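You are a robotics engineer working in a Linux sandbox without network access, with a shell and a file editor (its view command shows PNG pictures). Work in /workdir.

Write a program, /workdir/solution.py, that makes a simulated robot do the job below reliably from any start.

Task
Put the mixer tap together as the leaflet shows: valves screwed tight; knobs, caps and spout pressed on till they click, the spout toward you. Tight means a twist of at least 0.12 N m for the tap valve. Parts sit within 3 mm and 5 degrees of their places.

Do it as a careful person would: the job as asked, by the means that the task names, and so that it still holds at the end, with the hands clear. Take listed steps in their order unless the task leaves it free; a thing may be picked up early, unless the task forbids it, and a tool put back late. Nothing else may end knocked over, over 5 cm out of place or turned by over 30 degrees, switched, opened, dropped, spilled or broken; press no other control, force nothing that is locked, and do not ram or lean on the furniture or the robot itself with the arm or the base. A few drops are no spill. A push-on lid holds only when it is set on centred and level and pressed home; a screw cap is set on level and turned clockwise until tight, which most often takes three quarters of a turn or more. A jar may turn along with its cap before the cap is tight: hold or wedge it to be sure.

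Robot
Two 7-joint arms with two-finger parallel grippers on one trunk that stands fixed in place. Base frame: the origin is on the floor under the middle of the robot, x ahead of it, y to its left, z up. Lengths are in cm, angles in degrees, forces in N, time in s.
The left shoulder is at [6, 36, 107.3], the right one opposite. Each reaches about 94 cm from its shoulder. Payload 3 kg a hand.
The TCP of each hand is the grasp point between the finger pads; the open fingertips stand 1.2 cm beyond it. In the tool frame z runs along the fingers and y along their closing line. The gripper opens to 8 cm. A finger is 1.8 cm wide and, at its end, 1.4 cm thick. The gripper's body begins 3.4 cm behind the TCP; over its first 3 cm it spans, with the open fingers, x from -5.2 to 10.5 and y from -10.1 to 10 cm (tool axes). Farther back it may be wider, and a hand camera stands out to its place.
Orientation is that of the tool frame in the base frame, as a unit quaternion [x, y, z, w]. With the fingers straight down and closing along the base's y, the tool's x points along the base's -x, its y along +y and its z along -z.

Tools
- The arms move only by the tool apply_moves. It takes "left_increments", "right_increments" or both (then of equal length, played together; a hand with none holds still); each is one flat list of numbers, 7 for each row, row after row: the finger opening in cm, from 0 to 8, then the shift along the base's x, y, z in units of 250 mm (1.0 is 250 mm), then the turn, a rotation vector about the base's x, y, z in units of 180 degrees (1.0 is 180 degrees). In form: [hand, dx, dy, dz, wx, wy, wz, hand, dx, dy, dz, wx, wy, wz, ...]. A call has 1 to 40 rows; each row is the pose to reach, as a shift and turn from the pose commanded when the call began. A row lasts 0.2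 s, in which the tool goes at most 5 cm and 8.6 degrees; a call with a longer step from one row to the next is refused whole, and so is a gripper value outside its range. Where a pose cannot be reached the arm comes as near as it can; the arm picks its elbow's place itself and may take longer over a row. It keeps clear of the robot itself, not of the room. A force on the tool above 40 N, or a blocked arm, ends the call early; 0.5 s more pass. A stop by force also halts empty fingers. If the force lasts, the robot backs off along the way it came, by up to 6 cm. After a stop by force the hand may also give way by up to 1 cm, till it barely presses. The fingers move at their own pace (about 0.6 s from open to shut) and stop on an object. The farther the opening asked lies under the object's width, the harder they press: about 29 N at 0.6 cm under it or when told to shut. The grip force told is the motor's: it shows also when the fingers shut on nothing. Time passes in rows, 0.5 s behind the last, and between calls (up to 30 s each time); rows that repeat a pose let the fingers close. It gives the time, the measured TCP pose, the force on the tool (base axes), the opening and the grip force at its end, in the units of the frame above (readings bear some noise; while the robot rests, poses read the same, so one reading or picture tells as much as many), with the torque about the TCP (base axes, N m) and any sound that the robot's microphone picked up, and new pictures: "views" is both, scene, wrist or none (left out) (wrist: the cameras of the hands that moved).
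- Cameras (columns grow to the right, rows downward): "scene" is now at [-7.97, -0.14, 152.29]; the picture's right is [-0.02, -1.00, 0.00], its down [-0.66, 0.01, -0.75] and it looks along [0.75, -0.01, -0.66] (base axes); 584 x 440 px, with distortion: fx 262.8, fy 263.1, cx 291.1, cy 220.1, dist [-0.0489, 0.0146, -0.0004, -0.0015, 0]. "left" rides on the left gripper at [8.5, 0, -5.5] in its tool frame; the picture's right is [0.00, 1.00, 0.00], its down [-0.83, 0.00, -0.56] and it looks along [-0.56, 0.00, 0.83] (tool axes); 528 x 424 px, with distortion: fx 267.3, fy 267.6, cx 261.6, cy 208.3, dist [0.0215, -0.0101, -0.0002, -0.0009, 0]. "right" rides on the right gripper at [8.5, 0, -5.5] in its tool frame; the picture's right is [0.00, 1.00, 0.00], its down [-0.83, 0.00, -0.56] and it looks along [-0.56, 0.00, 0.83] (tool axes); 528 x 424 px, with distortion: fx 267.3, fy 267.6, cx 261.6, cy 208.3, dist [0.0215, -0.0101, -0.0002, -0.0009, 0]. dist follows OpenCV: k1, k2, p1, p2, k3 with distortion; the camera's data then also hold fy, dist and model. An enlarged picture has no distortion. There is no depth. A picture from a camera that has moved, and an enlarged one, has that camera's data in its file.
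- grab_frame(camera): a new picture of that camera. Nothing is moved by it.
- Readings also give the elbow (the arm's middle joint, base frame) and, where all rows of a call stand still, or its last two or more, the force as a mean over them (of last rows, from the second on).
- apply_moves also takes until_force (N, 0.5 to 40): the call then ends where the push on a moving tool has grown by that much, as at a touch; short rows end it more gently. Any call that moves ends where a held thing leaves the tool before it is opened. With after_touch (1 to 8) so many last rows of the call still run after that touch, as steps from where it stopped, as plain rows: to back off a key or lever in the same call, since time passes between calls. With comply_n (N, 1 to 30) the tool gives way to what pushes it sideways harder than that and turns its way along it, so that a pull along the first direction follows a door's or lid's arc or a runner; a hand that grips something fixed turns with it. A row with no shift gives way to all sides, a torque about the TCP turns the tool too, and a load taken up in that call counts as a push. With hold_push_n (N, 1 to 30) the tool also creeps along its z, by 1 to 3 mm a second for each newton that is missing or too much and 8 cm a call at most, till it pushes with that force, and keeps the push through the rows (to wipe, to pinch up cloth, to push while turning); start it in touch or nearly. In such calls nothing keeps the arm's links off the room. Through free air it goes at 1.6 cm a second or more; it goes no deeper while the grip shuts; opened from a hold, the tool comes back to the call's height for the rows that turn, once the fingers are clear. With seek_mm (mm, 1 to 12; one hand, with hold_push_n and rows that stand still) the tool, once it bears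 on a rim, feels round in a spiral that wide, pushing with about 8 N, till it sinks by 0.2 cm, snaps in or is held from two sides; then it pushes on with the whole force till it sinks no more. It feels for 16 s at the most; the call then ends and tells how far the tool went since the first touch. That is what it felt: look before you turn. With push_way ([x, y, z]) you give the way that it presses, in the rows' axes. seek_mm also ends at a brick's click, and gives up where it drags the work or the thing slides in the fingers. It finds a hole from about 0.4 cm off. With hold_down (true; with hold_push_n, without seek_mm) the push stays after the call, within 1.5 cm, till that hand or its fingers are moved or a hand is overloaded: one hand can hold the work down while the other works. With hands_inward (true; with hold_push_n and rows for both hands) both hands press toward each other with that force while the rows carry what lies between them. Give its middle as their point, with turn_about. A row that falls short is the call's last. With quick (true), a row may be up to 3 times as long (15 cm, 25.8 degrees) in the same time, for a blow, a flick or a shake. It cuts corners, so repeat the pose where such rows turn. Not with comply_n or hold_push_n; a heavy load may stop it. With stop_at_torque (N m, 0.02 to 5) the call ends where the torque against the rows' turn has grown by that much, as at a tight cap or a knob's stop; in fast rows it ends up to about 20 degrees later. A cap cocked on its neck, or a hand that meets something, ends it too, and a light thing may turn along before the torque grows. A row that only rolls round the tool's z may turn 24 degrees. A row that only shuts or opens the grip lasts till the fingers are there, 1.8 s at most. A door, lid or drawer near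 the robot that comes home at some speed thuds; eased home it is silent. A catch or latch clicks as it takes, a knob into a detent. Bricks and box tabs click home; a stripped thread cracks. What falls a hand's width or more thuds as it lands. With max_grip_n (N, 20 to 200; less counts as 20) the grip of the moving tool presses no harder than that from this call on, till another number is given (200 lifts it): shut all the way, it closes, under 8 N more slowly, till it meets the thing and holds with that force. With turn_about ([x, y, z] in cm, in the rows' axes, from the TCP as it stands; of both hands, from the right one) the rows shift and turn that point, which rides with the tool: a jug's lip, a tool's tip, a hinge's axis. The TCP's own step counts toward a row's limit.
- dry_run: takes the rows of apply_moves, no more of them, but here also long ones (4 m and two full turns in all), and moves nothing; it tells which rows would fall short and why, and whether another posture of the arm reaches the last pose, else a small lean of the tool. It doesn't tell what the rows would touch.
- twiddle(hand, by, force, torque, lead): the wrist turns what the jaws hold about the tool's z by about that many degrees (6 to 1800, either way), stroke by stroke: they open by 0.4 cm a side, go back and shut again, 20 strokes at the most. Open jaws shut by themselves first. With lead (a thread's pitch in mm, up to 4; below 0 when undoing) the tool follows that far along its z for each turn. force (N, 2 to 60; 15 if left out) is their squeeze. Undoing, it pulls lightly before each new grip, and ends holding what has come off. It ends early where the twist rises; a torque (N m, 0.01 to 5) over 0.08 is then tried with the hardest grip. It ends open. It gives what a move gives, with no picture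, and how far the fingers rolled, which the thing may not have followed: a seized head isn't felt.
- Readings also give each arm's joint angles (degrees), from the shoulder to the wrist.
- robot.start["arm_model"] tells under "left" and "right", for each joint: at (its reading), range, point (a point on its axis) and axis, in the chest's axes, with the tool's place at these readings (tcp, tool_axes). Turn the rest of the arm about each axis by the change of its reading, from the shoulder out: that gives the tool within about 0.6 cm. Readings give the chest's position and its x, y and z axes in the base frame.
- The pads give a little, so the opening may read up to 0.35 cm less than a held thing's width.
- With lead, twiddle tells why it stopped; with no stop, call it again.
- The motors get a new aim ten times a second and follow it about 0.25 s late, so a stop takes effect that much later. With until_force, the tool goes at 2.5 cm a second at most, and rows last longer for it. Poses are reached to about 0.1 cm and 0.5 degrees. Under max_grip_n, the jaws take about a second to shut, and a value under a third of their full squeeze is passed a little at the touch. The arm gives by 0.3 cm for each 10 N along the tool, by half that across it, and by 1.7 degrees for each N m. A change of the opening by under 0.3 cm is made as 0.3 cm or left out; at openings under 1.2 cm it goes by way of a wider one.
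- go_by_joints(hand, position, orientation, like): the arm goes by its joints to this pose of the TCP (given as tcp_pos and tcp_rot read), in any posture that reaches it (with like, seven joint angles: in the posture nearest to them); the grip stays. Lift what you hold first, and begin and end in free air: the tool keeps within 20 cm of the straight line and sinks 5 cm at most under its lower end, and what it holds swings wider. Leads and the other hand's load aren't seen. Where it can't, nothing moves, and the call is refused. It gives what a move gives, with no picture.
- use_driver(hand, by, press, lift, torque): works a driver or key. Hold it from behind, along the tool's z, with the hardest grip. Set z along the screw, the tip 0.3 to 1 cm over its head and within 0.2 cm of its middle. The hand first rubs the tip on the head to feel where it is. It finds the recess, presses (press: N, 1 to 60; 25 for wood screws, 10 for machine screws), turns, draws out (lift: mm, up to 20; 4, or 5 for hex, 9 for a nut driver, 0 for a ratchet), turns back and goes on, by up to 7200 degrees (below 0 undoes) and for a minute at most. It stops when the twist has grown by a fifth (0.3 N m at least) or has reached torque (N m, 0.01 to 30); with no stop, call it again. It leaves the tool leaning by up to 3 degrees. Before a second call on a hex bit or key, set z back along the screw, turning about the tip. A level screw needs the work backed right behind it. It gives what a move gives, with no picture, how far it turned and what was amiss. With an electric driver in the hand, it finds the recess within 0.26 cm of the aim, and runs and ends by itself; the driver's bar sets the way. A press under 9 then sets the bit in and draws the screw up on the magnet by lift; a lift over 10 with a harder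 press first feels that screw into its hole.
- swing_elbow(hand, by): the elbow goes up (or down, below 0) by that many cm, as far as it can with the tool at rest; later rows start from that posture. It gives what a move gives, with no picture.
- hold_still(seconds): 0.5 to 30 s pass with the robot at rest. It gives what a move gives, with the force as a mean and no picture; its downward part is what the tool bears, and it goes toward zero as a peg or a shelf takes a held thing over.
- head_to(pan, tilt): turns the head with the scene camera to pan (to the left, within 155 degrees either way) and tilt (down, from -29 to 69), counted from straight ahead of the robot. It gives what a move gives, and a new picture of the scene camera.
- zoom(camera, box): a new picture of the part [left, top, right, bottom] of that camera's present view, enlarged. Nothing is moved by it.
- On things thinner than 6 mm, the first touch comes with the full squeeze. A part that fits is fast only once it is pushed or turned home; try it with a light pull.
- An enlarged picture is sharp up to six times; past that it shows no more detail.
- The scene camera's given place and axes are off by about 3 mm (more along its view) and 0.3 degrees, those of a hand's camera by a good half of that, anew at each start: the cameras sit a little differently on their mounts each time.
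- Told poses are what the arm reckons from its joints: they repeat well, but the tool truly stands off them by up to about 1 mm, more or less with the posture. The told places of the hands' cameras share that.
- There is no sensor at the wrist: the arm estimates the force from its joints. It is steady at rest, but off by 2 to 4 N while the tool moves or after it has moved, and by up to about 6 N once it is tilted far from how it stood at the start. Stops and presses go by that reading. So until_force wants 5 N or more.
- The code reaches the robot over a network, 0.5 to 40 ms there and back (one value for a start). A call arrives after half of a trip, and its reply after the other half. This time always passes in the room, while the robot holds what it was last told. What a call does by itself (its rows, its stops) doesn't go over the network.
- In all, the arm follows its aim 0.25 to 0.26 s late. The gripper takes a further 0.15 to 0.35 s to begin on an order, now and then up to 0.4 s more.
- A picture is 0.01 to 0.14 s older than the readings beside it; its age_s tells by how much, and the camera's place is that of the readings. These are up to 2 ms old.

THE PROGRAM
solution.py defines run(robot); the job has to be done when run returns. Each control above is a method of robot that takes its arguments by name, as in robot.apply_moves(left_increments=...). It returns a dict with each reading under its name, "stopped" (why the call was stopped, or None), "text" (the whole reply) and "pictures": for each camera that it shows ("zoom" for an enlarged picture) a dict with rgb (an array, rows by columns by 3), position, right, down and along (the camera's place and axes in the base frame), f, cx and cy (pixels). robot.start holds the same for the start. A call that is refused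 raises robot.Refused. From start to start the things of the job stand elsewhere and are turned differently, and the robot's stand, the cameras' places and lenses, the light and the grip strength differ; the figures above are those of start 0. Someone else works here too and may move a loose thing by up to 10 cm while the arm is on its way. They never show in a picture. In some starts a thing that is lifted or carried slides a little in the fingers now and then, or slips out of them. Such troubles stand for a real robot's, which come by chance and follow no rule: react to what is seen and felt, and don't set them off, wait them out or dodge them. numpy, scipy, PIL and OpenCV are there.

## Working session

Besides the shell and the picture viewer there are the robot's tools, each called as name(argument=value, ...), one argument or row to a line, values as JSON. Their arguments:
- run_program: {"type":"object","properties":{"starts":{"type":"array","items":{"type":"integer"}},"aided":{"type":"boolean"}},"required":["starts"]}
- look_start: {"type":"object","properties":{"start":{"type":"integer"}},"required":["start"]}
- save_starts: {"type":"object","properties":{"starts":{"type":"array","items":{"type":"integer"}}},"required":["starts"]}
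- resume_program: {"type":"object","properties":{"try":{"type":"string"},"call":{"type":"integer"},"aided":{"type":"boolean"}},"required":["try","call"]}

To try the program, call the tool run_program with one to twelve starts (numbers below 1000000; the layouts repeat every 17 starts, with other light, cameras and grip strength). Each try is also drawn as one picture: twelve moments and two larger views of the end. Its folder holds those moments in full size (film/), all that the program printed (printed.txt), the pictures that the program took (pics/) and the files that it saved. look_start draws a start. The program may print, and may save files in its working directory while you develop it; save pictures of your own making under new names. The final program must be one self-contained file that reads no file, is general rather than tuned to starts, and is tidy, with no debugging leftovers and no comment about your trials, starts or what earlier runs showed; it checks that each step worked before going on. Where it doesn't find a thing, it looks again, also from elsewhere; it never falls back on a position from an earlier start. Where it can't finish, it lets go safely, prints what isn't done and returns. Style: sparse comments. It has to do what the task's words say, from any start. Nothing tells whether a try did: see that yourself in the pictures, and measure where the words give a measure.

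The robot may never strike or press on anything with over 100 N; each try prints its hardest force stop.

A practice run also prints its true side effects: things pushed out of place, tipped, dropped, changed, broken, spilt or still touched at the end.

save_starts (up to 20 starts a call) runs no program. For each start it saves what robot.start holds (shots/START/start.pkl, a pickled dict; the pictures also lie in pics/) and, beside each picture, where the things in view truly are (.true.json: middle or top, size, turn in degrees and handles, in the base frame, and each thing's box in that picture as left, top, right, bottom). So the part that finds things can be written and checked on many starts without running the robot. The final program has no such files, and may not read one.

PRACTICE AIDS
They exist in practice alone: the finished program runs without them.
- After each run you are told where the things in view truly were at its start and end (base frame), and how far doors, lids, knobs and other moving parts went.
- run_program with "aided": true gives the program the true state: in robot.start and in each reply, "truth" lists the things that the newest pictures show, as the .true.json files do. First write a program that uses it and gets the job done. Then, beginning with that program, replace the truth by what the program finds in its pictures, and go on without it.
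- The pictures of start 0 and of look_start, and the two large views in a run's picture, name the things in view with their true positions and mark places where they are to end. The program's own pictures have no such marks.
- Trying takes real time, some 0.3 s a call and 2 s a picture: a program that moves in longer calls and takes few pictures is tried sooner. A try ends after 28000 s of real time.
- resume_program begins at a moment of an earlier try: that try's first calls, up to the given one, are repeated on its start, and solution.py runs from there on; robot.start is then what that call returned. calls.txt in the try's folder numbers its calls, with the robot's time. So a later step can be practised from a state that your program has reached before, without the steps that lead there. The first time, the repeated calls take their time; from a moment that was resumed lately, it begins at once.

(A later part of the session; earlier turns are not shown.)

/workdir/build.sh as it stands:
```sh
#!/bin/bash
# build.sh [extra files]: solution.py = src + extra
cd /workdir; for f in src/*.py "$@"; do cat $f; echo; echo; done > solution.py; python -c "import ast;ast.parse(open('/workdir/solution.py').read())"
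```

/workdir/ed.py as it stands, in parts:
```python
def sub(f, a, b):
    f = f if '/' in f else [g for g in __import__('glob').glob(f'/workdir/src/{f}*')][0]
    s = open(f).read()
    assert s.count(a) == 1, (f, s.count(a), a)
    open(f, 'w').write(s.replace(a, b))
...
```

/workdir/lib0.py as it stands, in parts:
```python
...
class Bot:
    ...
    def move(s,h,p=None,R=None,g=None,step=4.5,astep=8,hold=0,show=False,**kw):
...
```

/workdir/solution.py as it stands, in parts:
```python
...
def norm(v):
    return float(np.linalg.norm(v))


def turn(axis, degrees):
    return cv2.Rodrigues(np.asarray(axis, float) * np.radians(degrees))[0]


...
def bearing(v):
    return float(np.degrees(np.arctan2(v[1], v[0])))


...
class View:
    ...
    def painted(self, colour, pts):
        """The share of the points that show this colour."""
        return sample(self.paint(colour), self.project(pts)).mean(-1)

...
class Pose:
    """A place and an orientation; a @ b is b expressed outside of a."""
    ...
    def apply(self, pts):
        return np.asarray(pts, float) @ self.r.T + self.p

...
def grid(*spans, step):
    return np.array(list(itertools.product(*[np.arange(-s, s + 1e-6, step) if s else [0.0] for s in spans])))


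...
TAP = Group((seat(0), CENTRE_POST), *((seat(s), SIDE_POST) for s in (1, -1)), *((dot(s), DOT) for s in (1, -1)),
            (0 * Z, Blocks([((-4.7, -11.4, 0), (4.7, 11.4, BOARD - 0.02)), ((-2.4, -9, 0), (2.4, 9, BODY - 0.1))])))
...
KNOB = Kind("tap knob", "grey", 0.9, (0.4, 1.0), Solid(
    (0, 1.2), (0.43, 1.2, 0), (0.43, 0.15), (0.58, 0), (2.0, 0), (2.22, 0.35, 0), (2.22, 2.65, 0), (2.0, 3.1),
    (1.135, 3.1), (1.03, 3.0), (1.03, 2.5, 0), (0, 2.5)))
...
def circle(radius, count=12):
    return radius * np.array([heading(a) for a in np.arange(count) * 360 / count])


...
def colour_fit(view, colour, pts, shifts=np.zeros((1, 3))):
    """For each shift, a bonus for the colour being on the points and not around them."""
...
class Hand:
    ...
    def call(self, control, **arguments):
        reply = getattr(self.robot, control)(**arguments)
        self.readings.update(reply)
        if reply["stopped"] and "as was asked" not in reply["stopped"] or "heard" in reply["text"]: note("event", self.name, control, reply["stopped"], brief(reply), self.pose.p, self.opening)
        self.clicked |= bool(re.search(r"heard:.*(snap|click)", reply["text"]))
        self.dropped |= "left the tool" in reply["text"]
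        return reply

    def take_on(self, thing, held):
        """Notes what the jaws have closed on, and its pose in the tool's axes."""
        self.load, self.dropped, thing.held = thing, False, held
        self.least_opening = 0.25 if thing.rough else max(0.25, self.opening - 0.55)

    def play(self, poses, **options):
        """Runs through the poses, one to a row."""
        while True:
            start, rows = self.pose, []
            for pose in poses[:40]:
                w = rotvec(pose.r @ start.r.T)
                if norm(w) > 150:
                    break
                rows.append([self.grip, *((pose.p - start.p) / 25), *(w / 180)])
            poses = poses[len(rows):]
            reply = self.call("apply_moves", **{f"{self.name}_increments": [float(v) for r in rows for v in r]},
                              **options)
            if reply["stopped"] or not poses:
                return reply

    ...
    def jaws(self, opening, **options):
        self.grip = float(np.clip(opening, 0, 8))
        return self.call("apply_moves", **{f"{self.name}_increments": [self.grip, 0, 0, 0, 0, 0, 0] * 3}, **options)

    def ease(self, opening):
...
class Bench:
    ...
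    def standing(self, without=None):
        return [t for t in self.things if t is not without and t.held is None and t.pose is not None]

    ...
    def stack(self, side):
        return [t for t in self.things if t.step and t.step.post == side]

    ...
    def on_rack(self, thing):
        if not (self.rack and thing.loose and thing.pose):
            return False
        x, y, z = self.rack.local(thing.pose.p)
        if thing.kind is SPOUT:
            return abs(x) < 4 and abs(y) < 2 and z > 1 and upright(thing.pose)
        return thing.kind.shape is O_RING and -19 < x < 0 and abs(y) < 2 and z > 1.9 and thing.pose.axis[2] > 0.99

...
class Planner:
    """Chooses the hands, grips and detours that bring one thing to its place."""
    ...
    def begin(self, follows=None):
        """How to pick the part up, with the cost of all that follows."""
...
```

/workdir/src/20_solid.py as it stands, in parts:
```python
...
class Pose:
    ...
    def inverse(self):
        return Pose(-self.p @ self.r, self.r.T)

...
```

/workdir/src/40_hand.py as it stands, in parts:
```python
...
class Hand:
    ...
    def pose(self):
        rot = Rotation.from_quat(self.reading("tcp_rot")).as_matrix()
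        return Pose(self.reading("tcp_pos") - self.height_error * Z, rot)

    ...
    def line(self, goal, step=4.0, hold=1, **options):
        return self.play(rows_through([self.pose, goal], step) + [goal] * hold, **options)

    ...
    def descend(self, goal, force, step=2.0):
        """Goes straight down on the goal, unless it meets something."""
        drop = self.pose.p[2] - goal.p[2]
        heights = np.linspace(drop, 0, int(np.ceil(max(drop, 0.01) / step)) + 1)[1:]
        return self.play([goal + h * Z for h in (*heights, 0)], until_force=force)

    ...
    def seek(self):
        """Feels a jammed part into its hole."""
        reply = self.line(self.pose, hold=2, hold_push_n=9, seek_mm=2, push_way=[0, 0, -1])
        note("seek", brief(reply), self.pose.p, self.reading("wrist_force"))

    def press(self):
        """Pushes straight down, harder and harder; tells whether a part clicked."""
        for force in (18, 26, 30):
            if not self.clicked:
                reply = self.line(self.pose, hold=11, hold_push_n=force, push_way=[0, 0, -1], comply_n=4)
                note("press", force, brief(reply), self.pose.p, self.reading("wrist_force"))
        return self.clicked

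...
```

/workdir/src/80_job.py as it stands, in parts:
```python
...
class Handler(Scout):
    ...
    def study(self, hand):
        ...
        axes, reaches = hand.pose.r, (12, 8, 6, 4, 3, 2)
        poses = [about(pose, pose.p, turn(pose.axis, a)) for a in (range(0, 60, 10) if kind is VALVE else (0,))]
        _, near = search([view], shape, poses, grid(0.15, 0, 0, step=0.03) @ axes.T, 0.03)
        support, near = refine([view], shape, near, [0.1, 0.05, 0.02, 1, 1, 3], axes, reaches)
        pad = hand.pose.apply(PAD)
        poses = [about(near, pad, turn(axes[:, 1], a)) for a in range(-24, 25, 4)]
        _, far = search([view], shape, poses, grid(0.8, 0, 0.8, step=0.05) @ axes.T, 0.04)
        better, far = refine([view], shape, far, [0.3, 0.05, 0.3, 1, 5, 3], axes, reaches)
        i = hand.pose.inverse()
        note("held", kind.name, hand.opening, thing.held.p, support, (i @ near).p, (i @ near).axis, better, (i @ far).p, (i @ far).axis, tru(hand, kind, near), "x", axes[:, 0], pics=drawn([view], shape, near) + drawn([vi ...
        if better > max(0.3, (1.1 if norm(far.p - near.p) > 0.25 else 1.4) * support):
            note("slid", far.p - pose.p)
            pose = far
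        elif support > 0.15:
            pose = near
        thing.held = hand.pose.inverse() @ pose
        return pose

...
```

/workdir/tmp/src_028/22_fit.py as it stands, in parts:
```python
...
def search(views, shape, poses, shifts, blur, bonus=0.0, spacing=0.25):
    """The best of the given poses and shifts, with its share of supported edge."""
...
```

```bash
cd /workdir && cat src/85_fitter.py src/90_job.py
```

```text
# ---------------------------------------------------------------- work at the tap

class Fitter(Handler):
    """Puts parts on their posts, makes them fast and checks them."""

    def mark(self, hand, step, screens):
        """The middle of the step's post at its shoulder, as this hand's camera finds it."""
        post = self.bench.post(step.post)
        tall = [t for t in self.bench.stack(step.post) if t.kind in (VALVE, SHROUD, KNOB)]
        shape, pose = (tall[-1].kind.shape, tall[-1].pose) if tall else (POSTS[step.post], post)
        view = hand.look(pose.apply(shape.top * Z), 2.8)
        view.screens += screens + [(t.pose, t.kind.shape) for t in self.bench.stack(step.post) if t.pose is not pose]
        _, found = search([view], shape, [pose], grid(0.3, 0.3, 0, step=0.03), 0.03)
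        support, found = refine([view], shape, found, [1, 1, 0.03, 0, 0, 0])
        note("mark", support, found.p - pose.p, pics=drawn([view], shape, found))
        return np.array([*(found if support > 0.25 else pose).p[:2], post.p[2]])

    def lower(self, hand, step, tool, facing):
        """Brings the held part down on its post, and gives the post's middle."""
        thing = hand.load
        planned = tool @ thing.held
        self.go(hand, tool + (self.bench.post(step.post).p[2] + step.clear + 2.2 - planned.p[2]) * Z)
        for aside in (0, 0, 0.12, -0.12):
            pose = self.study(hand)
            if angle(pose.axis, Z) > 12:
                raise Trouble(f"the {thing.kind.name} has turned in the hand")
            foot = self.mark(hand, step, [(pose, thing.kind.shape)])
            rot = facing @ thing.held.r.T if thing.kind is SPOUT else swing(pose.axis, Z) @ hand.pose.r
            level = Pose(foot - rot @ thing.held.p + aside * unit(np.cross(rot[:, 1], Z)), rot)
            depth = self.bench.release_height(step, Grip(thing.kind, thing.held.inverse()))
            hand.mind_forearm(level + depth * Z, self.bench.relief())
            hand.line(level + (step.clear + 0.6) * Z, step=2)
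            for jammed in (False, False, True):
                if jammed and not thing.kind.soft:
                    hand.seek()
                else:
                    reply = hand.descend(level + depth * Z, 8, 0.4)
                self.check_load(hand)
                note("in", brief(reply), hand.pose.p - level.p, depth, hand.reading("wrist_force"), tru(hand, thing.kind, hand.pose @ thing.held))
                if hand.pose.p[2] - level.p[2] < max(depth + 0.2, step.high + 0.4 * thing.kind.soft):
                    return foot
            hand.line(level + (step.clear + 2.2) * Z, step=2)
        raise Trouble(f"the {thing.kind.name} doesn't go on")

    def fit(self, step, way):
        hand, thing, kind = way.hand, way.hand.load, step.kind
        hand.clicked = False
        foot = self.lower(hand, step, way.tool, self.bench.goal(step, 0).r)
        if kind in (KNOB, SPOUT) and not hand.press() and not self.holds_fast(hand):
            hand.line(hand.pose + 3 * Z, step=1)
            raise Trouble(f"the {kind.name} didn't click")
        self.let_go(hand)
        self.secure(hand, thing, step, foot)

    def secure(self, hand, thing, step, foot):
        """Makes a part on its post fast, and checks that it sits right."""
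        kind, thing.step = thing.kind, step
        for _ in range(3):
            fast = True
            if kind is VALVE:
                fast = self.screw(hand, foot)
            elif kind in CAPS:
                fast = hand.clicked or self.push_home(hand, foot + (step.home + kind.shape.top) * Z)
            hand.line(hand.pose + 7 * Z, step=2.5)
            if not (self.inspect(hand, thing, step, foot) or self.inspect_from_above(hand, thing, step, foot)):
                self.lose(thing, "isn't on its post")
            note("seated", True, self.seated(thing, step, foot), fast)
            if fast and self.seated(thing, step, foot):
                return
            if kind.shape is O_RING:
                hand = self.nudge(thing, step, foot)
            elif kind not in CAPS:
                break
        if kind is VALVE and fast:
            self.unscrew(hand, thing, foot)
        if not (kind in (KNOB, SPOUT, *CAPS) and fast):
            thing.step = None
            raise Trouble(f"the {kind.name} doesn't sit right")

    def look_on_post(self, thing, step):
        """A part that slipped over its post may have landed on it."""
        foot = self.bench.post(step.post).p
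        hand = self.lookout(foot + step.home * Z, 24)
        if not (hand and self.inspect(hand, thing, step, foot)):
            thing.pose = None
        elif thing.kind not in (VALVE, KNOB, SPOUT, *CAPS):
            self.secure(hand, thing, step, foot)

    def holds_fast(self, hand):
        """Tries the held part with a light pull."""
        start = hand.pose
        hand.line(start + 0.9 * Z, step=0.2, until_force=8)
        fast = hand.reading("wrist_force")[2] < -5 and hand.pose.p[2] < start.p[2] + 0.8
        note("pull", fast, hand.pose.p - start.p, hand.reading("wrist_force"))
        return fast

    def inspect(self, hand, thing, step, foot):
        """Measures a part on its post; tells whether it shows there."""
        kind = thing.kind
        pose = Pose(foot + step.home * Z, self.bench.goal(step, 0).r)
        view = hand.look(pose.apply(kind.middle), max(kind.size + 0.6, 3.6))
        view.screens += [(t.pose, t.kind.shape) for t in self.bench.stack(step.post) if t is not thing and t.kind is KNOB]
        if step.home < 1 and kind is not SHROUD:
            view.screens.append((Pose(foot), POSTS[step.post]))
        if kind is INSERT:
            _, high = search([view], kind.shape, [pose + 4 * Z], grid(0.1, 0.1, 1.0, step=0.05), 0.03)
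            stuck = view.painted("green", high.apply(circle(0.6) + kind.shape.top * Z)) > 0.9 and high.p[2] > foot[2] - 0.6
            thing.pose = high if stuck else pose
            note("green", view.painted("green", foot + LIP * Z + circle(0.5)), stuck, tru(hand, kind, thing.pose), pics=[(view,)])
            return stuck or view.painted("green", foot + LIP * Z + circle(0.5)) > 0.2
        if kind.shape is O_RING:
            poses = [pose] + [Pose(pose.p + off * heading(a) + 0.1 * Z, turn(heading(a + 90), 28 * off))
                              for off in (0.25, 0.5, 0.75) for a in range(0, 360, 20)]
            shifts, slack = grid(0.18, 0.18, 0.09, step=0.045), [0.3, 0.3, 0.1, 4, 4, 0]
        else:
            poses = [pose @ Pose(0 * Z, turn(Z, a)) for a in (range(0, 60, 10) if kind is VALVE else (0,))]
            shifts, slack = grid(0.09, 0.09, 0.6, step=0.045) + 0.3 * Z, [0.05, 0.05, 0.5, 4, 4, 10]
        _, pose = search([view], kind.shape, poses, shifts, 0.03)
        support, thing.pose = refine([view], kind.shape, pose, slack)
        tint = view.painted(kind.colour, thing.pose.apply(kind.patch(thing.pose)))
        note("after", kind.name, support, tint, thing.pose.p - foot, thing.pose.axis, tru(hand, kind, thing.pose), pics=drawn([view], kind.shape, thing.pose))
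        return support > 0.22 and (kind.colour in ("grey", "white", "brass") or tint > 0.3)

    def inspect_from_above(self, hand, thing, step, foot):
        return self.lookout(foot + step.home * Z, 24, [hand]) and self.inspect(hand, thing, step, foot)

    def seated(self, thing, step, foot):
        miss = thing.pose.p - foot - step.home * Z
        return miss[2] < 0.2 and norm(miss[:2]) < 0.22 and angle(thing.pose.axis, Z) < 4

    def nudge(self, thing, step, foot):
        """Centres a ring that rides on the post's lip; gives the hand that did it."""
        offset = thing.pose.p - foot + 0.3 * thing.pose.axis
        way = Planner(self.bench, self.hands, step, thing).astride(foot + 0.08 * Z, offset)
        note("nudge", offset, way.cost)
        if way.cost > HOPELESS:
            raise Trouble(f"the {thing.kind.name} can't be centred")
        hand = way.hand
        self.park(self.other(hand))
        hand.grip = ASTRIDE
        self.go(hand, way.tool + 5 * Z)
        hand.line(way.tool, step=1, until_force=8)
        hand.ease(3.0)
        hand.jaws(4.3)
        return hand

    def push_home(self, hand, top):
        """Presses on the top of a part with the shut fingertips; tells whether it clicked."""
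        rot = hand.pose.r
        tips = TIPS @ rot.T
        edge = tips.mean(0) if np.ptp(tips[:, 2]) < 0.1 else 0.3 * tips.mean(0) + 0.7 * tips[tips[:, 2].argmin()]
        touch = Pose(top - [*edge[:2], tips[:, 2].min()], rot)
        hand.line(Pose([*hand.pose.p[:2], touch.p[2] + 1.2], rot), step=1.5)
        hand.jaws(0)
        hand.line(touch + 1.2 * Z)
        hand.descend(touch + -0.2 * Z, 8, 0.4)
        hand.press()
        hand.grip = 4.0
        return hand.clicked

    def twiddle(self, hand, foot, by, **options):
        """Takes the valve by its hexagon, with the wrist in the middle of its range, and turns it."""
        hand.jaws(3.5)
        hand.line(Pose([*foot[:2], max(hand.pose.p[2], foot[2] + 3.4)], swing(hand.pose.axis, -Z) @ hand.pose.r))
        wanted = (hand.arm.low[6] + hand.arm.high[6]) / 2 + 30 * np.sign(by)
        roll = (wanted - hand.joints[6]) * (hand.arm.forward(hand.joints[None])[3][0, 6] @ hand.pose.axis)
        hand.play([hand.pose @ Pose(0 * Z, turn(Z, a)) for a in np.linspace(0, roll, 2 + int(abs(roll) / 15))])
        hand.descend(Pose(foot + 2.65 * Z, hand.pose.r), 8, 1)
        q0 = hand.joints
        reply = hand.call("twiddle", hand=hand.name, by=by, lead=1.5 * float(np.sign(by)), **options)
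        hand.grip = min(hand.opening, 8.0)
        note("twiddle", brief(reply), hand.pose.p - foot, hand.opening, q0.round(), hand.joints.round())
        return reply["text"]

    def screw(self, hand, foot):
        """Tells whether the valve came tight."""
        return any("rose to the torque" in self.twiddle(hand, foot, 1400, force=15, torque=0.2) for _ in range(2))

    def unscrew(self, hand, thing, foot):
        self.twiddle(hand, foot, -1300, force=25)
        hand.jaws(3.5)
        hand.line(hand.pose + 7 * Z, step=2.5)
        self.inspect(hand, thing, thing.step, foot)
# ---------------------------------------------------------------- the job

class Job(Fitter):
    def held_grip(self, thing):
        if not thing.rough:
            thing.held = centred(thing.kind, thing.held)
        return Grip(thing.kind, thing.held.inverse(), rough=thing.rough)

    def advance(self, step):
        """Makes the next move toward a step; tells when the step is done."""
        bench, hand = self.bench, self.holder()
        if hand is None:
            if bench.missing():
                self.look_again(step)
                return self.done(step)
            things = [t for t in bench.things if t.kind is step.kind and t.loose]
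            way, thing = min(((Planner(bench, self.hands, step, t).begin(), t) for t in things), key=lambda w: w[0].cost)
            note("plan", step.kind.name, way.cost, way.hand and (way.hand.name, way.grip.tilt, way.grip.rough), hand_time(self))
            if way.cost < 60 or not self.make_room(thing):
                if way.hand is None:
                    raise Trouble(f"the {step.kind.name} can't be got at")
                self.pick(thing, way)
            return False
        self.check_load(hand)
        self.park(self.other(hand))
        planner = Planner(bench, self.hands, step, hand.load)
        way = planner.onward(hand, self.held_grip(hand.load))
        note("onward", way.action, way.cost)
        if way.cost > 2 * HOPELESS:
            raise Trouble(f"there is no way on with the {step.kind.name}")
        if way.action == "hand over":
            self.hand_over(planner, way)
        elif way.action == "fit":
            self.fit(step, way)
        elif step.kind is SPOUT:
            self.lower(hand, step._replace(low=-1.5), way.tool, (way.tool @ hand.load.held).r)
            self.let_go(hand)
            hand.line(hand.pose + 4 * Z)
        else:
            self.set_down(way)
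        return self.done(step)

    def look_again(self, step=None):
        """Searches near where a thing was last, on the step's post, and then everywhere."""
        bench = self.bench
        self.look_near(self.clue)
        for thing in bench.missing()[:1]:
            if step and thing.kind is step.kind and norm((self.clue - bench.post(step.post).p)[:2]) < 7:
                self.look_on_post(thing, step)
        if bench.missing():
            self.look_everywhere(self.clue)
        if bench.missing():
            raise Trouble(f"the {bench.missing()[0].kind.name} can't be found")

    def done(self, step):
        return any(t.step is step for t in self.bench.things)

    def planner(self, thing):
        return Planner(self.bench, self.hands, [s for s in STEPS if s.kind is thing.kind][-1], thing)

    def gets_shut_in(self, thing):
        """Whether the growing tap would make the thing hard to get at."""
        bench, planner = self.bench, self.planner(thing)
        before = STEPS[:STEPS.index(planner.step)]
        if thing.pose is None or bench.on_rack(thing) or len(before) < 8:
            return False
        now = cheapest(planner.takes([thing.pose])[0]).cost
        for step in before:
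            planner.here.add(bench.goal(step, step.home).apply(step.kind.skin))
        later = cheapest(planner.takes([thing.pose])[0]).cost
        note("later", thing.kind.name, now, later)
        return later > 14 and (later > now + 3 or later > HOPELESS)

    def clear_the_way(self):
        for thing in sorted(self.bench.things, key=lambda t: -t.kind.shape.top):
            for _ in range(3):
                if not self.gets_shut_in(thing):
                    break
                self.persist(lambda: self.move_aside(thing))

    def make_room(self, thing):
        """Moves a neighbour of a thing that is hard to get at; tells whether there was one to move."""
        bench = self.bench
        near = [t for t in bench.standing(thing) if t.loose and not bench.on_rack(t) and norm(t.middle - thing.middle) < 9]
        for other in sorted(near, key=lambda t: norm(t.middle - thing.middle)):
            planner = self.planner(other)
            if planner.begin([planner.relayed]).cost < 45:
                self.persist(lambda: self.move_aside(other))
                return True
        return False

    def move_aside(self, thing):
        """Makes the next move toward having the thing on a free spot; tells when there is no more to do."""
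        hand = self.holder()
        if hand is None and self.bench.missing():
            self.look_again()
            return True
        planner = self.planner(thing)
        if hand is None:
            way = planner.begin([planner.relayed])
            note("aside", thing.kind.name, way.cost)
            return way.hand is None or self.pick(thing, way)
        way = planner.relayed(hand, self.held_grip(thing))
        if way.cost > 2 * HOPELESS:
            raise Trouble(f"there is no place for the {thing.kind.name}")
        self.set_down(way)
        return True

    def recover(self):
        """Lifts the hands clear after a mishap."""
        for hand in self.hands:
            try:
                self.check_load(hand)
            except Trouble as trouble:
                print(f"Trying again: {trouble}.")
            if hand.pose.p[2] < self.bench.table + 18 and not self.other(hand).load:
                hand.line(hand.pose + 5 * Z, step=2)

    def persist(self, move):
        """Repeats a move until it tells that it is done."""
        mishaps = 0
        for _ in range(30):
            try:
                if move():
                    return
            except (Trouble, self.robot.Refused) as trouble:
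                mishaps += 1
                note("TROUBLE", trouble)
                if mishaps > 5:
                    raise
                print(f"Trying again: {trouble}.")
                self.recover()
        raise Trouble("a step takes too many moves")

    def assemble(self):
        for hand in self.hands:
            hand.calibrate()
            hand.grip = 8.0
        self.park(*self.hands)
        self.find_bench()
        self.clue = self.bench.tap.p
        self.clear_the_way()
        for step in STEPS:
            self.persist(lambda: self.advance(step))

    def withdraw(self):
        """Sets down what a hand still holds, the spout on its post, and takes the hands away."""
        bench, hand = self.bench, self.holder()
        if hand:
            self.recover()
        if hand and hand.load:
            pose, lowest = hand.pose @ hand.load.held, hand.pose.apply(hand.skin())[:, 2].min()
            if hand.load.kind is SPOUT and upright(pose):
                shift = bench.goal(STEPS[-1], STEPS[-1].low).p - pose.p
            else:
                spot = (bench.free_spots(hand.load, 1) or [bench.tap.apply(-12 * X)])[0]
                shift = spot - [*pose.p[:2], lowest - 0.1]
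            tool = hand.pose + shift
            self.go(hand, tool + HOVER * Z)
            hand.descend(tool, 8, 0.7)
            self.let_go(hand)
            hand.line(hand.pose + HOVER * Z)
        self.park(*self.hands)


def run(robot):
    job = Job(robot)
    for stage in (job.assemble, job.withdraw):
        try:
            stage()
        except (Trouble, robot.Refused) as trouble:
            print(f"Stopped: {trouble}.")
    left = [step.kind.name for step in STEPS if not (job.bench and job.done(step))]
    print("Not fitted: " + ", ".join(left) + "." if left else "The tap is assembled.")
```

```bash
cd /workdir && cat > mkfinal.py <<'EOF'
"""Builds final.py from src without the dev notes."""
import ast, glob, re, builtins, sys
text = "\n\n\n".join(open(f).read().strip("\n") for f in sorted(glob.glob("src/*.py")) if "05_dev" not in f) + "\n"
def is_note(n): return isinstance(n, ast.Expr) and isinstance(n.value, ast.Call) and getattr(n.value.func, "id", "") == "note"
drop = set()
for n in ast.walk(ast.parse(text)):
    if is_note(n) or isinstance(n, ast.If) and all(is_note(b) for b in n.body) and not n.orelse:
        drop |= set(range(n.lineno, n.end_lineno + 1))
lines = [l for i, l in enumerate(text.split("\n"), 1) if i not in drop]
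text = "\n".join(lines)
for old, new in [("        q0 = hand.joints\n", ""), ("        i = hand.pose.inverse()\n", ""),
                 ("reply = self.line(self.pose, hold=2", "self.line(self.pose, hold=2"),
                 ("reply = self.line(self.pose, hold=11", "self.line(self.pose, hold=11"),
                 ("reply = hand.descend(level", "hand.descend(level")]:
    if text.count(old) != 1: print("!! pattern", repr(old), text.count(old))
    text = text.replace(old, new)
open("final.py", "w").write(text)
tree = ast.parse(text)
# checks
names = [n for n in ast.walk(tree) if isinstance(n, ast.Name)]
loaded = {n.id for n in names if isinstance(n.ctx, ast.Load)}
attrs = {n.attr for n in ast.walk(tree) if isinstance(n, ast.Attribute) and isinstance(n.ctx, ast.Load)}
stored = {n.id for n in names if not isinstance(n.ctx, ast.Load)} | {n.name for n in ast.walk(tree) if isinstance(n, (ast.FunctionDef, ast.ClassDef))}
stored |= {a.arg for n in ast.walk(tree) if isinstance(n, ast.arguments) for a in n.args + n.kwonlyargs + [x for x in (n.vararg, n.kwarg) if x]}
stored |= {(a.asname or a.name).split(".")[0] for n in ast.walk(tree) if isinstance(n, (ast.Import, ast.ImportFrom)) for a in n.names}
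stored |= {n.name for n in ast.walk(tree) if isinstance(n, ast.ExceptHandler) and n.name}
print("undefined:", sorted(loaded - stored - set(dir(builtins))))
print("never used:", sorted(s for s in stored - loaded - attrs if not s.startswith("_")))
print("attrs never read:", sorted({n.attr for n in ast.walk(tree) if isinstance(n, ast.Attribute) and isinstance(n.ctx, ast.Store)} - attrs))
for f in ast.walk(tree):
    if isinstance(f, ast.FunctionDef):
        ns = [n for n in ast.walk(f) if isinstance(n, ast.Name)]
        un = ({n.id for n in ns if isinstance(n.ctx, ast.Store)} | {a.arg for a in f.args.args}) - {n.id for n in ns if isinstance(n.ctx, ast.Load)} - {"_", "self"}
        if un: print("unused in", f.name, un)
L = text.split("\n")
print("long:", [(i + 1, len(l)) for i, l in enumerate(L) if len(l) > 120])
print(len(L), "lines;", "suspicious:", [l for l in L if re.search(r"truth|start \d|note\(|open\(|pickle", l)])
EOF
python mkfinal.py
```

```text
undefined: []
never used: ['run']
attrs never read: []
unused in edges {'spacing', 'eye'}
long: [(636, 122), (1065, 121), (1707, 122), (1826, 124), (2250, 122), (2255, 123), (2345, 121), (2409, 123)]
2498 lines; suspicious: []
```

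```bash
cd /workdir && for n in 636 1065 1707 1826 2250 2255 2345 2409; do sed -n ${n}p final.py; done; cat ed.py; cat an.py
```

```text
            found.append(search([view], shape, [pose], shifts, 0.09, colour_fit(view, colour, pose.apply(patch), shifts)))
        self.call("apply_moves", **{f"{self.name}_increments": [float(v) for s in steps for v in (s, 0, 0, 0, 0, 0, 0)]})
            tools = [Pose(middle, turn(Z, bearing(direction) + a)) @ grip.pose for a in offsets + np.repeat([90, -90], 5)]
        _, tap = search(views, TAP, [seen + d * sight for d in np.arange(-2.4, 2.5, 0.3)], grid(0.8, 0.8, 0, step=0.1), 0.1)
        view.screens += [(t.pose, t.kind.shape) for t in self.bench.stack(step.post) if t is not thing and t.kind is KNOB]
            stuck = view.painted("green", high.apply(circle(0.6) + kind.shape.top * Z)) > 0.9 and high.p[2] > foot[2] - 0.6
            way, thing = min(((Planner(bench, self.hands, step, t).begin(), t) for t in things), key=lambda w: w[0].cost)
        near = [t for t in bench.standing(thing) if t.loose and not bench.on_rack(t) and norm(t.middle - thing.middle) < 9]
def sub(f, a, b):
    f = f if '/' in f else [g for g in __import__('glob').glob(f'/workdir/src/{f}*')][0]
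    s = open(f).read()
    assert s.count(a) == 1, (f, s.count(a), a)
    open(f, 'w').write(s.replace(a, b))
def between(f, a, b, new):
    f = f if '/' in f else [g for g in __import__('glob').glob(f'/workdir/src/{f}*')][0]
    s = open(f).read(); i = s.index(a); j = s.index(b, i + 1) if b else len(s)
    open(f, 'w').write(s[:i] + new + s[j:])
import sys,glob,re,numpy as np
def short(l):
    l=re.sub(r"'stops so far: \d+, the hardest at \d+ N',? ?",'',l); l=re.sub(r'the force on the tool changed by as much as was asked.*?got','UNTIL',l)
    l=re.sub(r'\(the readings are from.*?measured one|; the commanded pose is now the measured one|mb=\d+ | real=\d+ cpu=\d+| q=\[.*?\]','',l); l=re.sub(r"\[.stopped in row.*?['\"]\] (?=\[)",'',l) if ' event ' in l else l
    return re.sub(r'(\.\d\d)\d+',r'\1',l)[:150]
# an.py RUN[_startN] : anomalies in notes
for run in sorted(f for a in sys.argv[1:] for f in glob.glob(f'/workdir/runs/{a}*')):
    try: L=open(run+'/notes.txt').read().split('\n')
    except: continue
    out=[]; last=''
    for l in L:
        w=l.split()
        if len(w)<2: continue
        k=w[1]; l=re.sub(r'\s+',' ',l).replace('[ ','[').replace(' ]',']')
        m=re.search(r'TRUE d\[(.*?)\]',l); d=np.array(m.group(1).split(),float) if m else np.zeros(3)
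        f=re.findall(r' (-?\d\.\d+) ',l); bad=False
        if k in('TROUBLE','travel','replan','aside','fallen','undo',"nudge","pull") or k=="event" and "snap" not in l and "rose to" not in l: bad=True
        if k=="plan": last=l; bad=float((re.search(r" (\d+\.\d+) ",l) or [0,99])[1])>25
        if k=='tap': bad=float(w[2])<.33
        if k in('sight','after'): bad=float(f[0])<.3 or abs(d).max()>.33
        if k=='in': bad=abs(d).max()>.33 or ('stopped' in l and not any(x in last for x in('knob','spout 1','neck','cap','tap valve')))
        if k=='held': bad=abs(d).max()>.4
        if k in('mark','offer'): bad=float(w[2])<.3
        if k=='feel': bad=abs(float(w[5]))>.15
        if k=='rack': bad=float(w[2])>.15 or float(w[3])<.3
        if k=='green': bad=float(w[2])<.8
        if k=='seated': bad=w[2]!='True' or w[3]!='True' or (w[4]!='True' and any(x in last for x in('knob','neck','cap')))
        if k=='twiddle': bad='stopped' in l and 'rose to' not in l
        if bad: out.append('  '+short(l))
    print(run.split('/')[-1],last[-60:]); print('\n'.join(out))
```

```bash
cd /workdir && cat > tmp/e1.py <<'EOF'
import sys; sys.path.insert(0,'/workdir')
from ed import *
sub('27', """            found.append(search([view], shape, [pose], shifts, 0.09, colour_fit(view, colour, pose.apply(patch), shifts)))
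""", """            bonus = colour_fit(view, colour, pose.apply(patch), shifts)
            found.append(search([view], shape, [pose], shifts, 0.09, bonus))
""")
sub('40', """        self.call("apply_moves", **{f"{self.name}_increments": [float(v) for s in steps for v in (s, 0, 0, 0, 0, 0, 0)]})
""", """        self.move([[s, 0, 0, 0, 0, 0, 0] for s in steps])
""")
sub('40', """        return self.call("apply_moves", **{f"{self.name}_increments": [self.grip, 0, 0, 0, 0, 0, 0] * 3}, **options)
""", """        return self.move([[self.grip, 0, 0, 0, 0, 0, 0]] * 3, **options)
""")
sub('40', """            reply = self.call("apply_moves", **{f"{self.name}_increments": [float(v) for r in rows for v in r]},
                              **options)
""", """            reply = self.move(rows, **options)
""")
sub('40', """    def take_on(self, thing, held):""", """    def move(self, rows, **options):
        return self.call("apply_moves", **{f"{self.name}_increments": np.ravel(rows).astype(float).tolist()}, **options)

    def take_on(self, thing, held):""")
sub('70', """            tools = [Pose(middle, turn(Z, bearing(direction) + a)) @ grip.pose for a in offsets + np.repeat([90, -90], 5)]
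""", """            headings = bearing(direction) + offsets + np.repeat([90, -90], 5)
            tools = [Pose(middle, turn(Z, a)) @ grip.pose for a in headings]
""")
sub('75', """        _, tap = search(views, TAP, [seen + d * sight for d in np.arange(-2.4, 2.5, 0.3)], grid(0.8, 0.8, 0, step=0.1), 0.1)
""", """        poses = [seen + d * sight for d in np.arange(-2.4, 2.5, 0.3)]
        _, tap = search(views, TAP, poses, grid(0.8, 0.8, 0, step=0.1), 0.1)
""")
sub('85', """        view.screens += [(t.pose, t.kind.shape) for t in self.bench.stack(step.post) if t is not thing and t.kind is KNOB]
""", """        knobs = [t for t in self.bench.stack(step.post) if t is not thing and t.kind is KNOB]
        view.screens += [(t.pose, t.kind.shape) for t in knobs]
""")
sub('85', """            stuck = view.painted("green", high.apply(circle(0.6) + kind.shape.top * Z)) > 0.9 and high.p[2] > foot[2] - 0.6
""", """            top = high.apply(circle(0.6) + kind.shape.top * Z)
            stuck = view.painted("green", top) > 0.9 and high.p[2] > foot[2] - 0.6
""")
sub('90', """            things = [t for t in bench.things if t.kind is step.kind and t.loose]
            way, thing = min(((Planner(bench, self.hands, step, t).begin(), t) for t in things), key=lambda w: w[0].cost)
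""", """            things = [t for t in bench.things if t.kind is step.kind and t.loose]
            plans = [(Planner(bench, self.hands, step, t).begin(), t) for t in things]
            way, thing = min(plans, key=lambda plan: plan[0].cost)
""")
sub('90', """        near = [t for t in bench.standing(thing) if t.loose and not bench.on_rack(t) and norm(t.middle - thing.middle) < 9]
""", """        near = [t for t in bench.standing(thing)
                if t.loose and not bench.on_rack(t) and norm(t.middle - thing.middle) < 9]
""")
EOF
python tmp/e1.py && python mkfinal.py && ./build.sh
```

```text
undefined: []
never used: ['run']
attrs never read: []
unused in edges {'spacing', 'eye'}
long: []
2507 lines; suspicious: []
```

run_program(
  starts=[50,51,52,53,54,56],
  aided=true,
)

```text
start 50: the program ran to its end; ended at 1668 s after 575 calls; force stops 0; side effects: none; picture: runs/049_start50/film.png
truly, at the start (base frame, cm): valve seal middle [73.1, -21.0, 76.4], turned -169.0 degrees; valve seal middle [78.0, -20.1, 76.4], turned -169.0 degrees; spout ring middle [82.9, -19.1, 76.4], turned -169.0 degrees; spout collar middle [60.8, 2.3, 74.6], turned 179.0 degrees; flow insert middle [79.8, 27.8, 74.8], turned -4.0 degrees; washer jumper middle [81.3, -5.3, 75.4], turned 134.0 degrees; valve shroud middle [62.0, 24.2, 76.1], turned -14.0 degrees; washer jumper middle [58.4, -16.0, 75.4], turned -104.0 degrees; valve shroud middle [86.9, 16.7, 76.1], turned -66.0 degrees; tap valve middle [71.0, 41.5, 75.1], turned -124.0 degrees; tap knob middle [79.5, 36.9, 75.5], turned -81.0 degrees; red index cap middle [60.7, 36.6, 74.8], turned 81.0 degrees; tap valve middle [63.3, -9.2, 75.1], turned 125.0 degrees; tap knob middle [72.3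, 27.8, 75.5], turned -4.0 degrees; blue index cap middle [58.4, -3.8, 74.8], turned 96.0 degrees; swan-neck spout middle [92.1, -17.4, 83.1], turned 101.0 degrees
truly, at the end (base frame, cm): spout ring middle [76.0, 10.0, 84.0], turned -137.0 degrees; spout collar middle [76.1, 10.0, 80.3], turned -175.0 degrees; flow insert middle [76.0, 10.0, 80.6], turned -15.0 degrees; washer jumper middle [76.0, 2.4, 81.6], turned 134.0 degrees; valve shroud middle [76.0, 17.5, 81.7], turned 2.0 degrees; valve shroud middle [76.0, 2.3, 81.7], turned -52.0 degrees; tap valve middle [76.0, 2.4, 83.3], turned -75.0 degrees; tap knob middle [76.0, 2.4, 85.5], turned -96.0 degrees; red index cap middle [76.0, 17.6, 87.3], turned -125.0 degrees; tap knob middle [76.0, 17.6, 85.5], turned -18.0 degrees; blue index cap middle [76.0, 2.3, 87.4], turned 111.0 degrees; swan-neck spout middle [78.7, 8.3, 78.4], turned 50.0 degrees; hob knob middle [61.2, 60.2, 75.2], turned -110.0 degrees; igniter button cap middle [61.0, 70.6, 75.6], turned 180.0 degrees
Trying again: the red index cap slipped out of the hand.
Trying again: the swan-neck spout slipped out of the hand.
Trying again: the swan-neck spout can't be got at.
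Trying again: the swan-neck spout can't be got at.
Trying again: the swan-neck spout can't be got at.
Trying again: the swan-neck spout can't be got at.
Stopped: the swan-neck spout can't be got at.
Not fitted: swan-neck spout.

start 51: the program ran to its end; ended at 1154 s after 479 calls; force stops 1, the hardest at 40 N; side effects: none; picture: runs/049_start51/film.png
truly, at the start (base frame, cm): valve seal middle [70.4, -23.0, 76.4], turned 173.0 degrees; valve seal middle [75.4, -23.7, 76.4], turned 173.0 degrees; spout ring middle [80.3, -24.3, 76.4], turned 173.0 degrees; spout collar middle [64.7, 3.5, 74.6], turned 126.0 degrees; flow insert middle [58.4, -8.1, 74.8], turned 17.0 degrees; washer jumper middle [63.8, 12.3, 75.4], turned 37.0 degrees; valve shroud middle [85.7, 23.3, 76.1], turned 55.0 degrees; washer jumper middle [81.6, -10.1, 75.4], turned 25.0 degrees; valve shroud middle [86.2, 4.7, 76.1], turned 147.0 degrees; tap valve middle [64.1, -5.1, 75.1], turned 39.0 degrees; tap knob middle [72.8, 27.3, 75.5], turned 81.0 degrees; red index cap middle [90.0, 29.7, 74.8], turned 1.0 degrees; tap valve middle [69.9, -4.3, 75.1], turned -83.0 degrees; tap knob middle [64.4, 23.3, 75.5], turned -144.0 degrees; blue index cap middle [69.7, -11.2, 74.8], turned -70.0 degrees; swan-neck spout middle [89.6, -25.5, 83.1], turned 83.0 degrees
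truly, at the end (base frame, cm): spout ring middle [76.0, 5.0, 84.0], turned -150.0 degrees; spout collar middle [76.0, 5.0, 80.2], turned 126.0 degrees; flow insert middle [76.1, 5.0, 80.6], turned 31.0 degrees; washer jumper middle [76.0, 12.5, 81.6], turned 36.0 degrees; valve shroud middle [76.0, 12.6, 81.7], turned 86.0 degrees; washer jumper middle [76.0, -2.6, 81.6], turned 25.0 degrees; valve shroud middle [76.0, -2.7, 81.7], turned -147.0 degrees; tap valve middle [76.0, -2.6, 83.3], turned 105.0 degrees; tap knob middle [76.0, 12.6, 85.5], turned 81.0 degrees; red index cap middle [76.0, 12.6, 87.3], turned -13.0 degrees; tap valve middle [76.0, 12.6, 83.3], turned -150.0 degrees; tap knob middle [76.0, -2.6, 85.5], turned -159.0 degrees; blue index cap middle [76.0, -2.6, 87.4], turned -70.0 degrees; swan-neck spout middle [71.7, 4.9, 90.0], turned -90.0 degrees; igniter button cap middle [61.0, 65.6, 75.6], turned 180.0 degrees; hob knob middle [61.2, 55.2, 75.2], turned -110.0 degrees
The tap is assembled.

start 52: the program ran to its end; ended at 1029 s after 439 calls; force stops 0; side effects: none; picture: runs/049_start52/film.png
truly, at the start (base frame, cm): valve seal middle [42.0, 0.1, 76.4], turned 130.0 degrees; valve seal middle [45.2, -3.8, 76.4], turned 130.0 degrees; spout ring middle [48.4, -7.6, 76.4], turned 130.0 degrees; spout collar middle [75.6, 37.1, 74.6], turned 81.0 degrees; flow insert middle [59.5, 28.4, 74.8], turned -46.0 degrees; washer jumper middle [48.4, 20.5, 75.4], turned 71.0 degrees; valve shroud middle [81.1, 21.7, 76.1], turned 27.0 degrees; washer jumper middle [45.9, 13.3, 75.4], turned 34.0 degrees; valve shroud middle [62.9, 4.8, 76.1], turned -102.0 degrees; tap valve middle [72.3, 13.2, 75.1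], turned 175.0 degrees; tap knob middle [84.4, 30.6, 75.5], turned -158.0 degrees; red index cap middle [81.2, 43.6, 74.8], turned 61.0 degrees; tap valve middle [57.8, 34.7, 75.1], turned 139.0 degrees; tap knob middle [76.2, 51.5, 75.5], turned -109.0 degrees; blue index cap middle [36.2, 7.2, 74.8], turned 101.0 degrees; swan-neck spout middle [54.4, -14.7, 83.1], turned 40.0 degrees
truly, at the end (base frame, cm): spout ring middle [64.4, 20.5, 84.0], turned 179.0 degrees; spout collar middle [64.4, 20.5, 80.2], turned -160.0 degrees; flow insert middle [64.3, 20.6, 80.6], turned -47.0 degrees; washer jumper middle [59.0, 15.2, 81.6], turned 70.0 degrees; valve shroud middle [69.7, 25.9, 81.7], turned -3.0 degrees; washer jumper middle [69.7, 25.9, 81.6], turned 48.0 degrees; valve shroud middle [59.0, 15.2, 81.7], turned -102.0 degrees; tap valve middle [59.0, 15.1, 83.3], turned -94.0 degrees; tap knob middle [69.7, 25.9, 85.5], turned -128.0 degrees; red index cap middle [69.7, 25.9, 87.3], turned 46.0 degrees; tap valve middle [69.7, 25.9, 83.3], turned -74.0 degrees; tap knob middle [59.0, 15.1, 85.5], turned 161.0 degrees; blue index cap middle [59.0, 15.1, 87.3], turned 87.0 degrees; swan-neck spout middle [61.3, 23.6, 90.0], turned -136.0 degrees; leaflet middle [70.8, -58.1, 87.3], turned 45.0 degrees
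The tap is assembled.

start 53: the program ran to its end; ended at 1066 s after 453 calls; force stops 0; side effects: none; picture: runs/049_start53/film.png
truly, at the start (base frame, cm): valve seal middle [64.2, -21.8, 76.4], turned -173.0 degrees; valve seal middle [69.1, -21.2, 76.4], turned -173.0 degrees; spout ring middle [74.1, -20.7, 76.4], turned -173.0 degrees; spout collar middle [62.9, 4.1, 74.6], turned 173.0 degrees; flow insert middle [57.4, 9.0, 74.8], turned -22.0 degrees; washer jumper middle [63.1, 20.1, 75.4], turned -178.0 degrees; valve shroud middle [85.4, 24.2, 76.1], turned 155.0 degrees; washer jumper middle [61.4, -9.8, 75.4], turned 179.0 degrees; valve shroud middle [64.7, -4.1, 76.1], turned -80.0 degrees; tap valve middle [66.2, 13.4, 75.1], turned 180.0 degrees; tap knob middle [84.2, 39.4, 75.5], turned 173.0 degrees; red index cap middle [74.1, 29.4, 74.8], turned 27.0 degrees; tap valve middle [73.0, -8.0, 75.1], turned -13.0 degrees; tap knob middle [67.1, 35.4, 75.5], turned -85.0 degrees; blue index cap middle [87.7, -5.4, 74.8], turned -157.0 degrees; swan-neck spout middle [83.3, -19.6, 83.1], turned 97.0 degrees
truly, at the end (base frame, cm): spout ring middle [76.0, 10.0, 84.0], turned -148.0 degrees; spout collar middle [76.1, 10.0, 80.2], turned -173.0 degrees; flow insert middle [76.1, 10.0, 80.6], turned -7.0 degrees; washer jumper middle [76.0, 17.5, 81.6], turned -178.0 degrees; valve shroud middle [76.0, 2.4, 81.7], turned 109.0 degrees; washer jumper middle [76.0, 2.4, 81.6], turned -152.0 degrees; valve shroud middle [76.0, 17.6, 81.7], turned -20.0 degrees; tap valve middle [76.0, 17.6, 83.3], turned -105.0 degrees; tap knob middle [76.0, 2.4, 85.6], turned 158.0 degrees; red index cap middle [76.0, 17.6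, 87.4], turned 12.0 degrees; tap valve middle [76.0, 2.4, 83.3], turned 137.0 degrees; tap knob middle [76.0, 17.6, 85.5], turned -100.0 degrees; blue index cap middle [76.0, 2.4, 87.3], turned 158.0 degrees; swan-neck spout middle [71.7, 10.0, 90.0], turned -90.0 degrees; hob knob middle [61.2, 60.2, 75.2], turned -110.0 degrees; igniter button cap middle [61.0, 70.6, 75.6], turned 180.0 degrees
The tap is assembled.

start 54: the program ran to its end; ended at 1081 s after 455 calls; force stops 0; side effects: none; picture: runs/049_start54/film.png
truly, at the start (base frame, cm): valve seal middle [34.4, -7.0, 76.4], turned 98.0 degrees; valve seal middle [35.1, -11.9, 76.4], turned 98.0 degrees; spout ring middle [35.9, -16.9, 76.4], turned 98.0 degrees; spout collar middle [54.4, 4.4, 74.6], turned -101.0 degrees; flow insert middle [44.0, -3.6, 74.8], turned -95.0 degrees; washer jumper middle [46.7, 9.0, 75.4], turned -101.0 degrees; valve shroud middle [70.6, -17.7, 76.1], turned 30.0 degrees; washer jumper middle [55.0, -14.8, 75.4], turned -48.0 degrees; valve shroud middle [55.9, -21.7, 76.1], turned -100.0 degrees; tap valve middle [63.5, -20.3, 75.1], turned -103.0 degrees; tap knob middle [90.7, -16.9, 75.5], turned -125.0 degrees; red index cap middle [84.1, -1.3, 74.8], turned -137.0 degrees; tap valve middle [46.3, -19.0, 75.1], turned -23.0 degrees; tap knob middle [80.5, 9.9, 75.5], turned 57.0 degrees; blue index cap middle [48.1, -12.9, 74.8], turned -59.0 degrees; swan-neck spout middle [37.2, -26.1, 83.1], turned 8.0 degrees
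truly, at the end (base frame, cm): spout ring middle [65.0, -6.0, 84.0], turned 134.0 degrees; spout collar middle [65.1, -6.0, 80.2], turned -101.0 degrees; valve shroud middle [72.5, -6.0, 81.7], turned 45.0 degrees; washer jumper middle [57.4, -6.0, 81.6], turned -48.0 degrees; valve shroud middle [57.5, -6.0, 81.7], turned -54.0 degrees; tap valve middle [57.4, -6.0, 83.3], turned 135.0 degrees; tap knob middle [57.4, -6.0, 85.5], turned -125.0 degrees; red index cap middle [72.6, -6.0, 87.3], turned 104.0 degrees; tap knob middle [72.6, -6.0, 85.5], turned 87.0 degrees; blue index cap middle [57.4, -6.0, 87.3], turned -72.0 degrees; swan-neck spout middle [65.0, -1.7, 90.0], turned -180.0 degrees; leaflet middle [14.0, -66.1, 87.3], turned 0.0 degrees; leaflet middle [64.4, -37.0, 87.3], turned -178.0 degrees
The tap is assembled.

start 56: the program ran to its end; ended at 1197 s after 499 calls; force stops 0; side effects: none; picture: runs/049_start56/film.png
truly, at the start (base frame, cm): valve seal middle [72.2, -17.1, 76.4], turned 165.0 degrees; valve seal middle [77.0, -18.4, 76.4], turned 165.0 degrees; spout ring middle [81.8, -19.6, 76.4], turned 165.0 degrees; spout collar middle [66.0, 12.5, 74.6], turned 93.0 degrees; flow insert middle [88.0, 26.0, 74.8], turned 102.0 degrees; washer jumper middle [61.9, -7.9, 75.4], turned -129.0 degrees; valve shroud middle [85.7, 33.6, 76.1], turned 57.0 degrees; washer jumper middle [64.2, -22.4, 75.4], turned 102.0 degrees; valve shroud middle [62.9, -14.2, 76.1], turned -141.0 degrees; tap valve middle [64.7, 33.4, 75.1], turned 57.0 degrees; tap knob middle [83.1, 10.6, 75.5], turned 59.0 degrees; red index cap middle [62.8, 19.4, 74.8], turned -121.0 degrees; tap valve middle [65.7, -2.1, 75.1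], turned 102.0 degrees; tap knob middle [58.9, 45.6, 75.5], turned 153.0 degrees; blue index cap middle [61.1, 3.0, 74.8], turned 96.0 degrees; swan-neck spout middle [90.8, -22.0, 83.1], turned 75.0 degrees
truly, at the end (base frame, cm): valve seal middle [76.0, -2.6, 81.6], turned 135.0 degrees; valve seal middle [76.0, 12.6, 81.6], turned 154.0 degrees; spout ring middle [76.0, 5.0, 84.0], turned -150.0 degrees; spout collar middle [76.0, 5.0, 80.2], turned 79.0 degrees; flow insert middle [76.0, 5.0, 80.6], turned 87.0 degrees; washer jumper middle [76.0, 12.6, 81.6], turned -114.0 degrees; valve shroud middle [76.0, -2.7, 81.7], turned 57.0 degrees; valve shroud middle [76.1, 12.6, 81.7], turned -156.0 degrees; tap valve middle [76.0, -2.6, 83.3], turned 105.0 degrees; tap knob middle [76.0, 12.6, 85.5], turned 75.0 degrees; red index cap middle [76.0, 12.6, 87.3], turned -121.0 degrees; tap valve middle [76.0, 12.6, 83.3], turned -151.0 degrees; tap knob middle [76.0, -2.6, 85.5], turned 47.0 degrees; blue index cap middle [76.0, -2.6, 87.3], turned 81.0 degrees; swan-neck spout middle [71.7, 5.0, 90.0], turned -91.0 degrees; igniter button cap middle [61.0, 65.6, 75.6], turned 180.0 degrees
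The tap is assembled.
```

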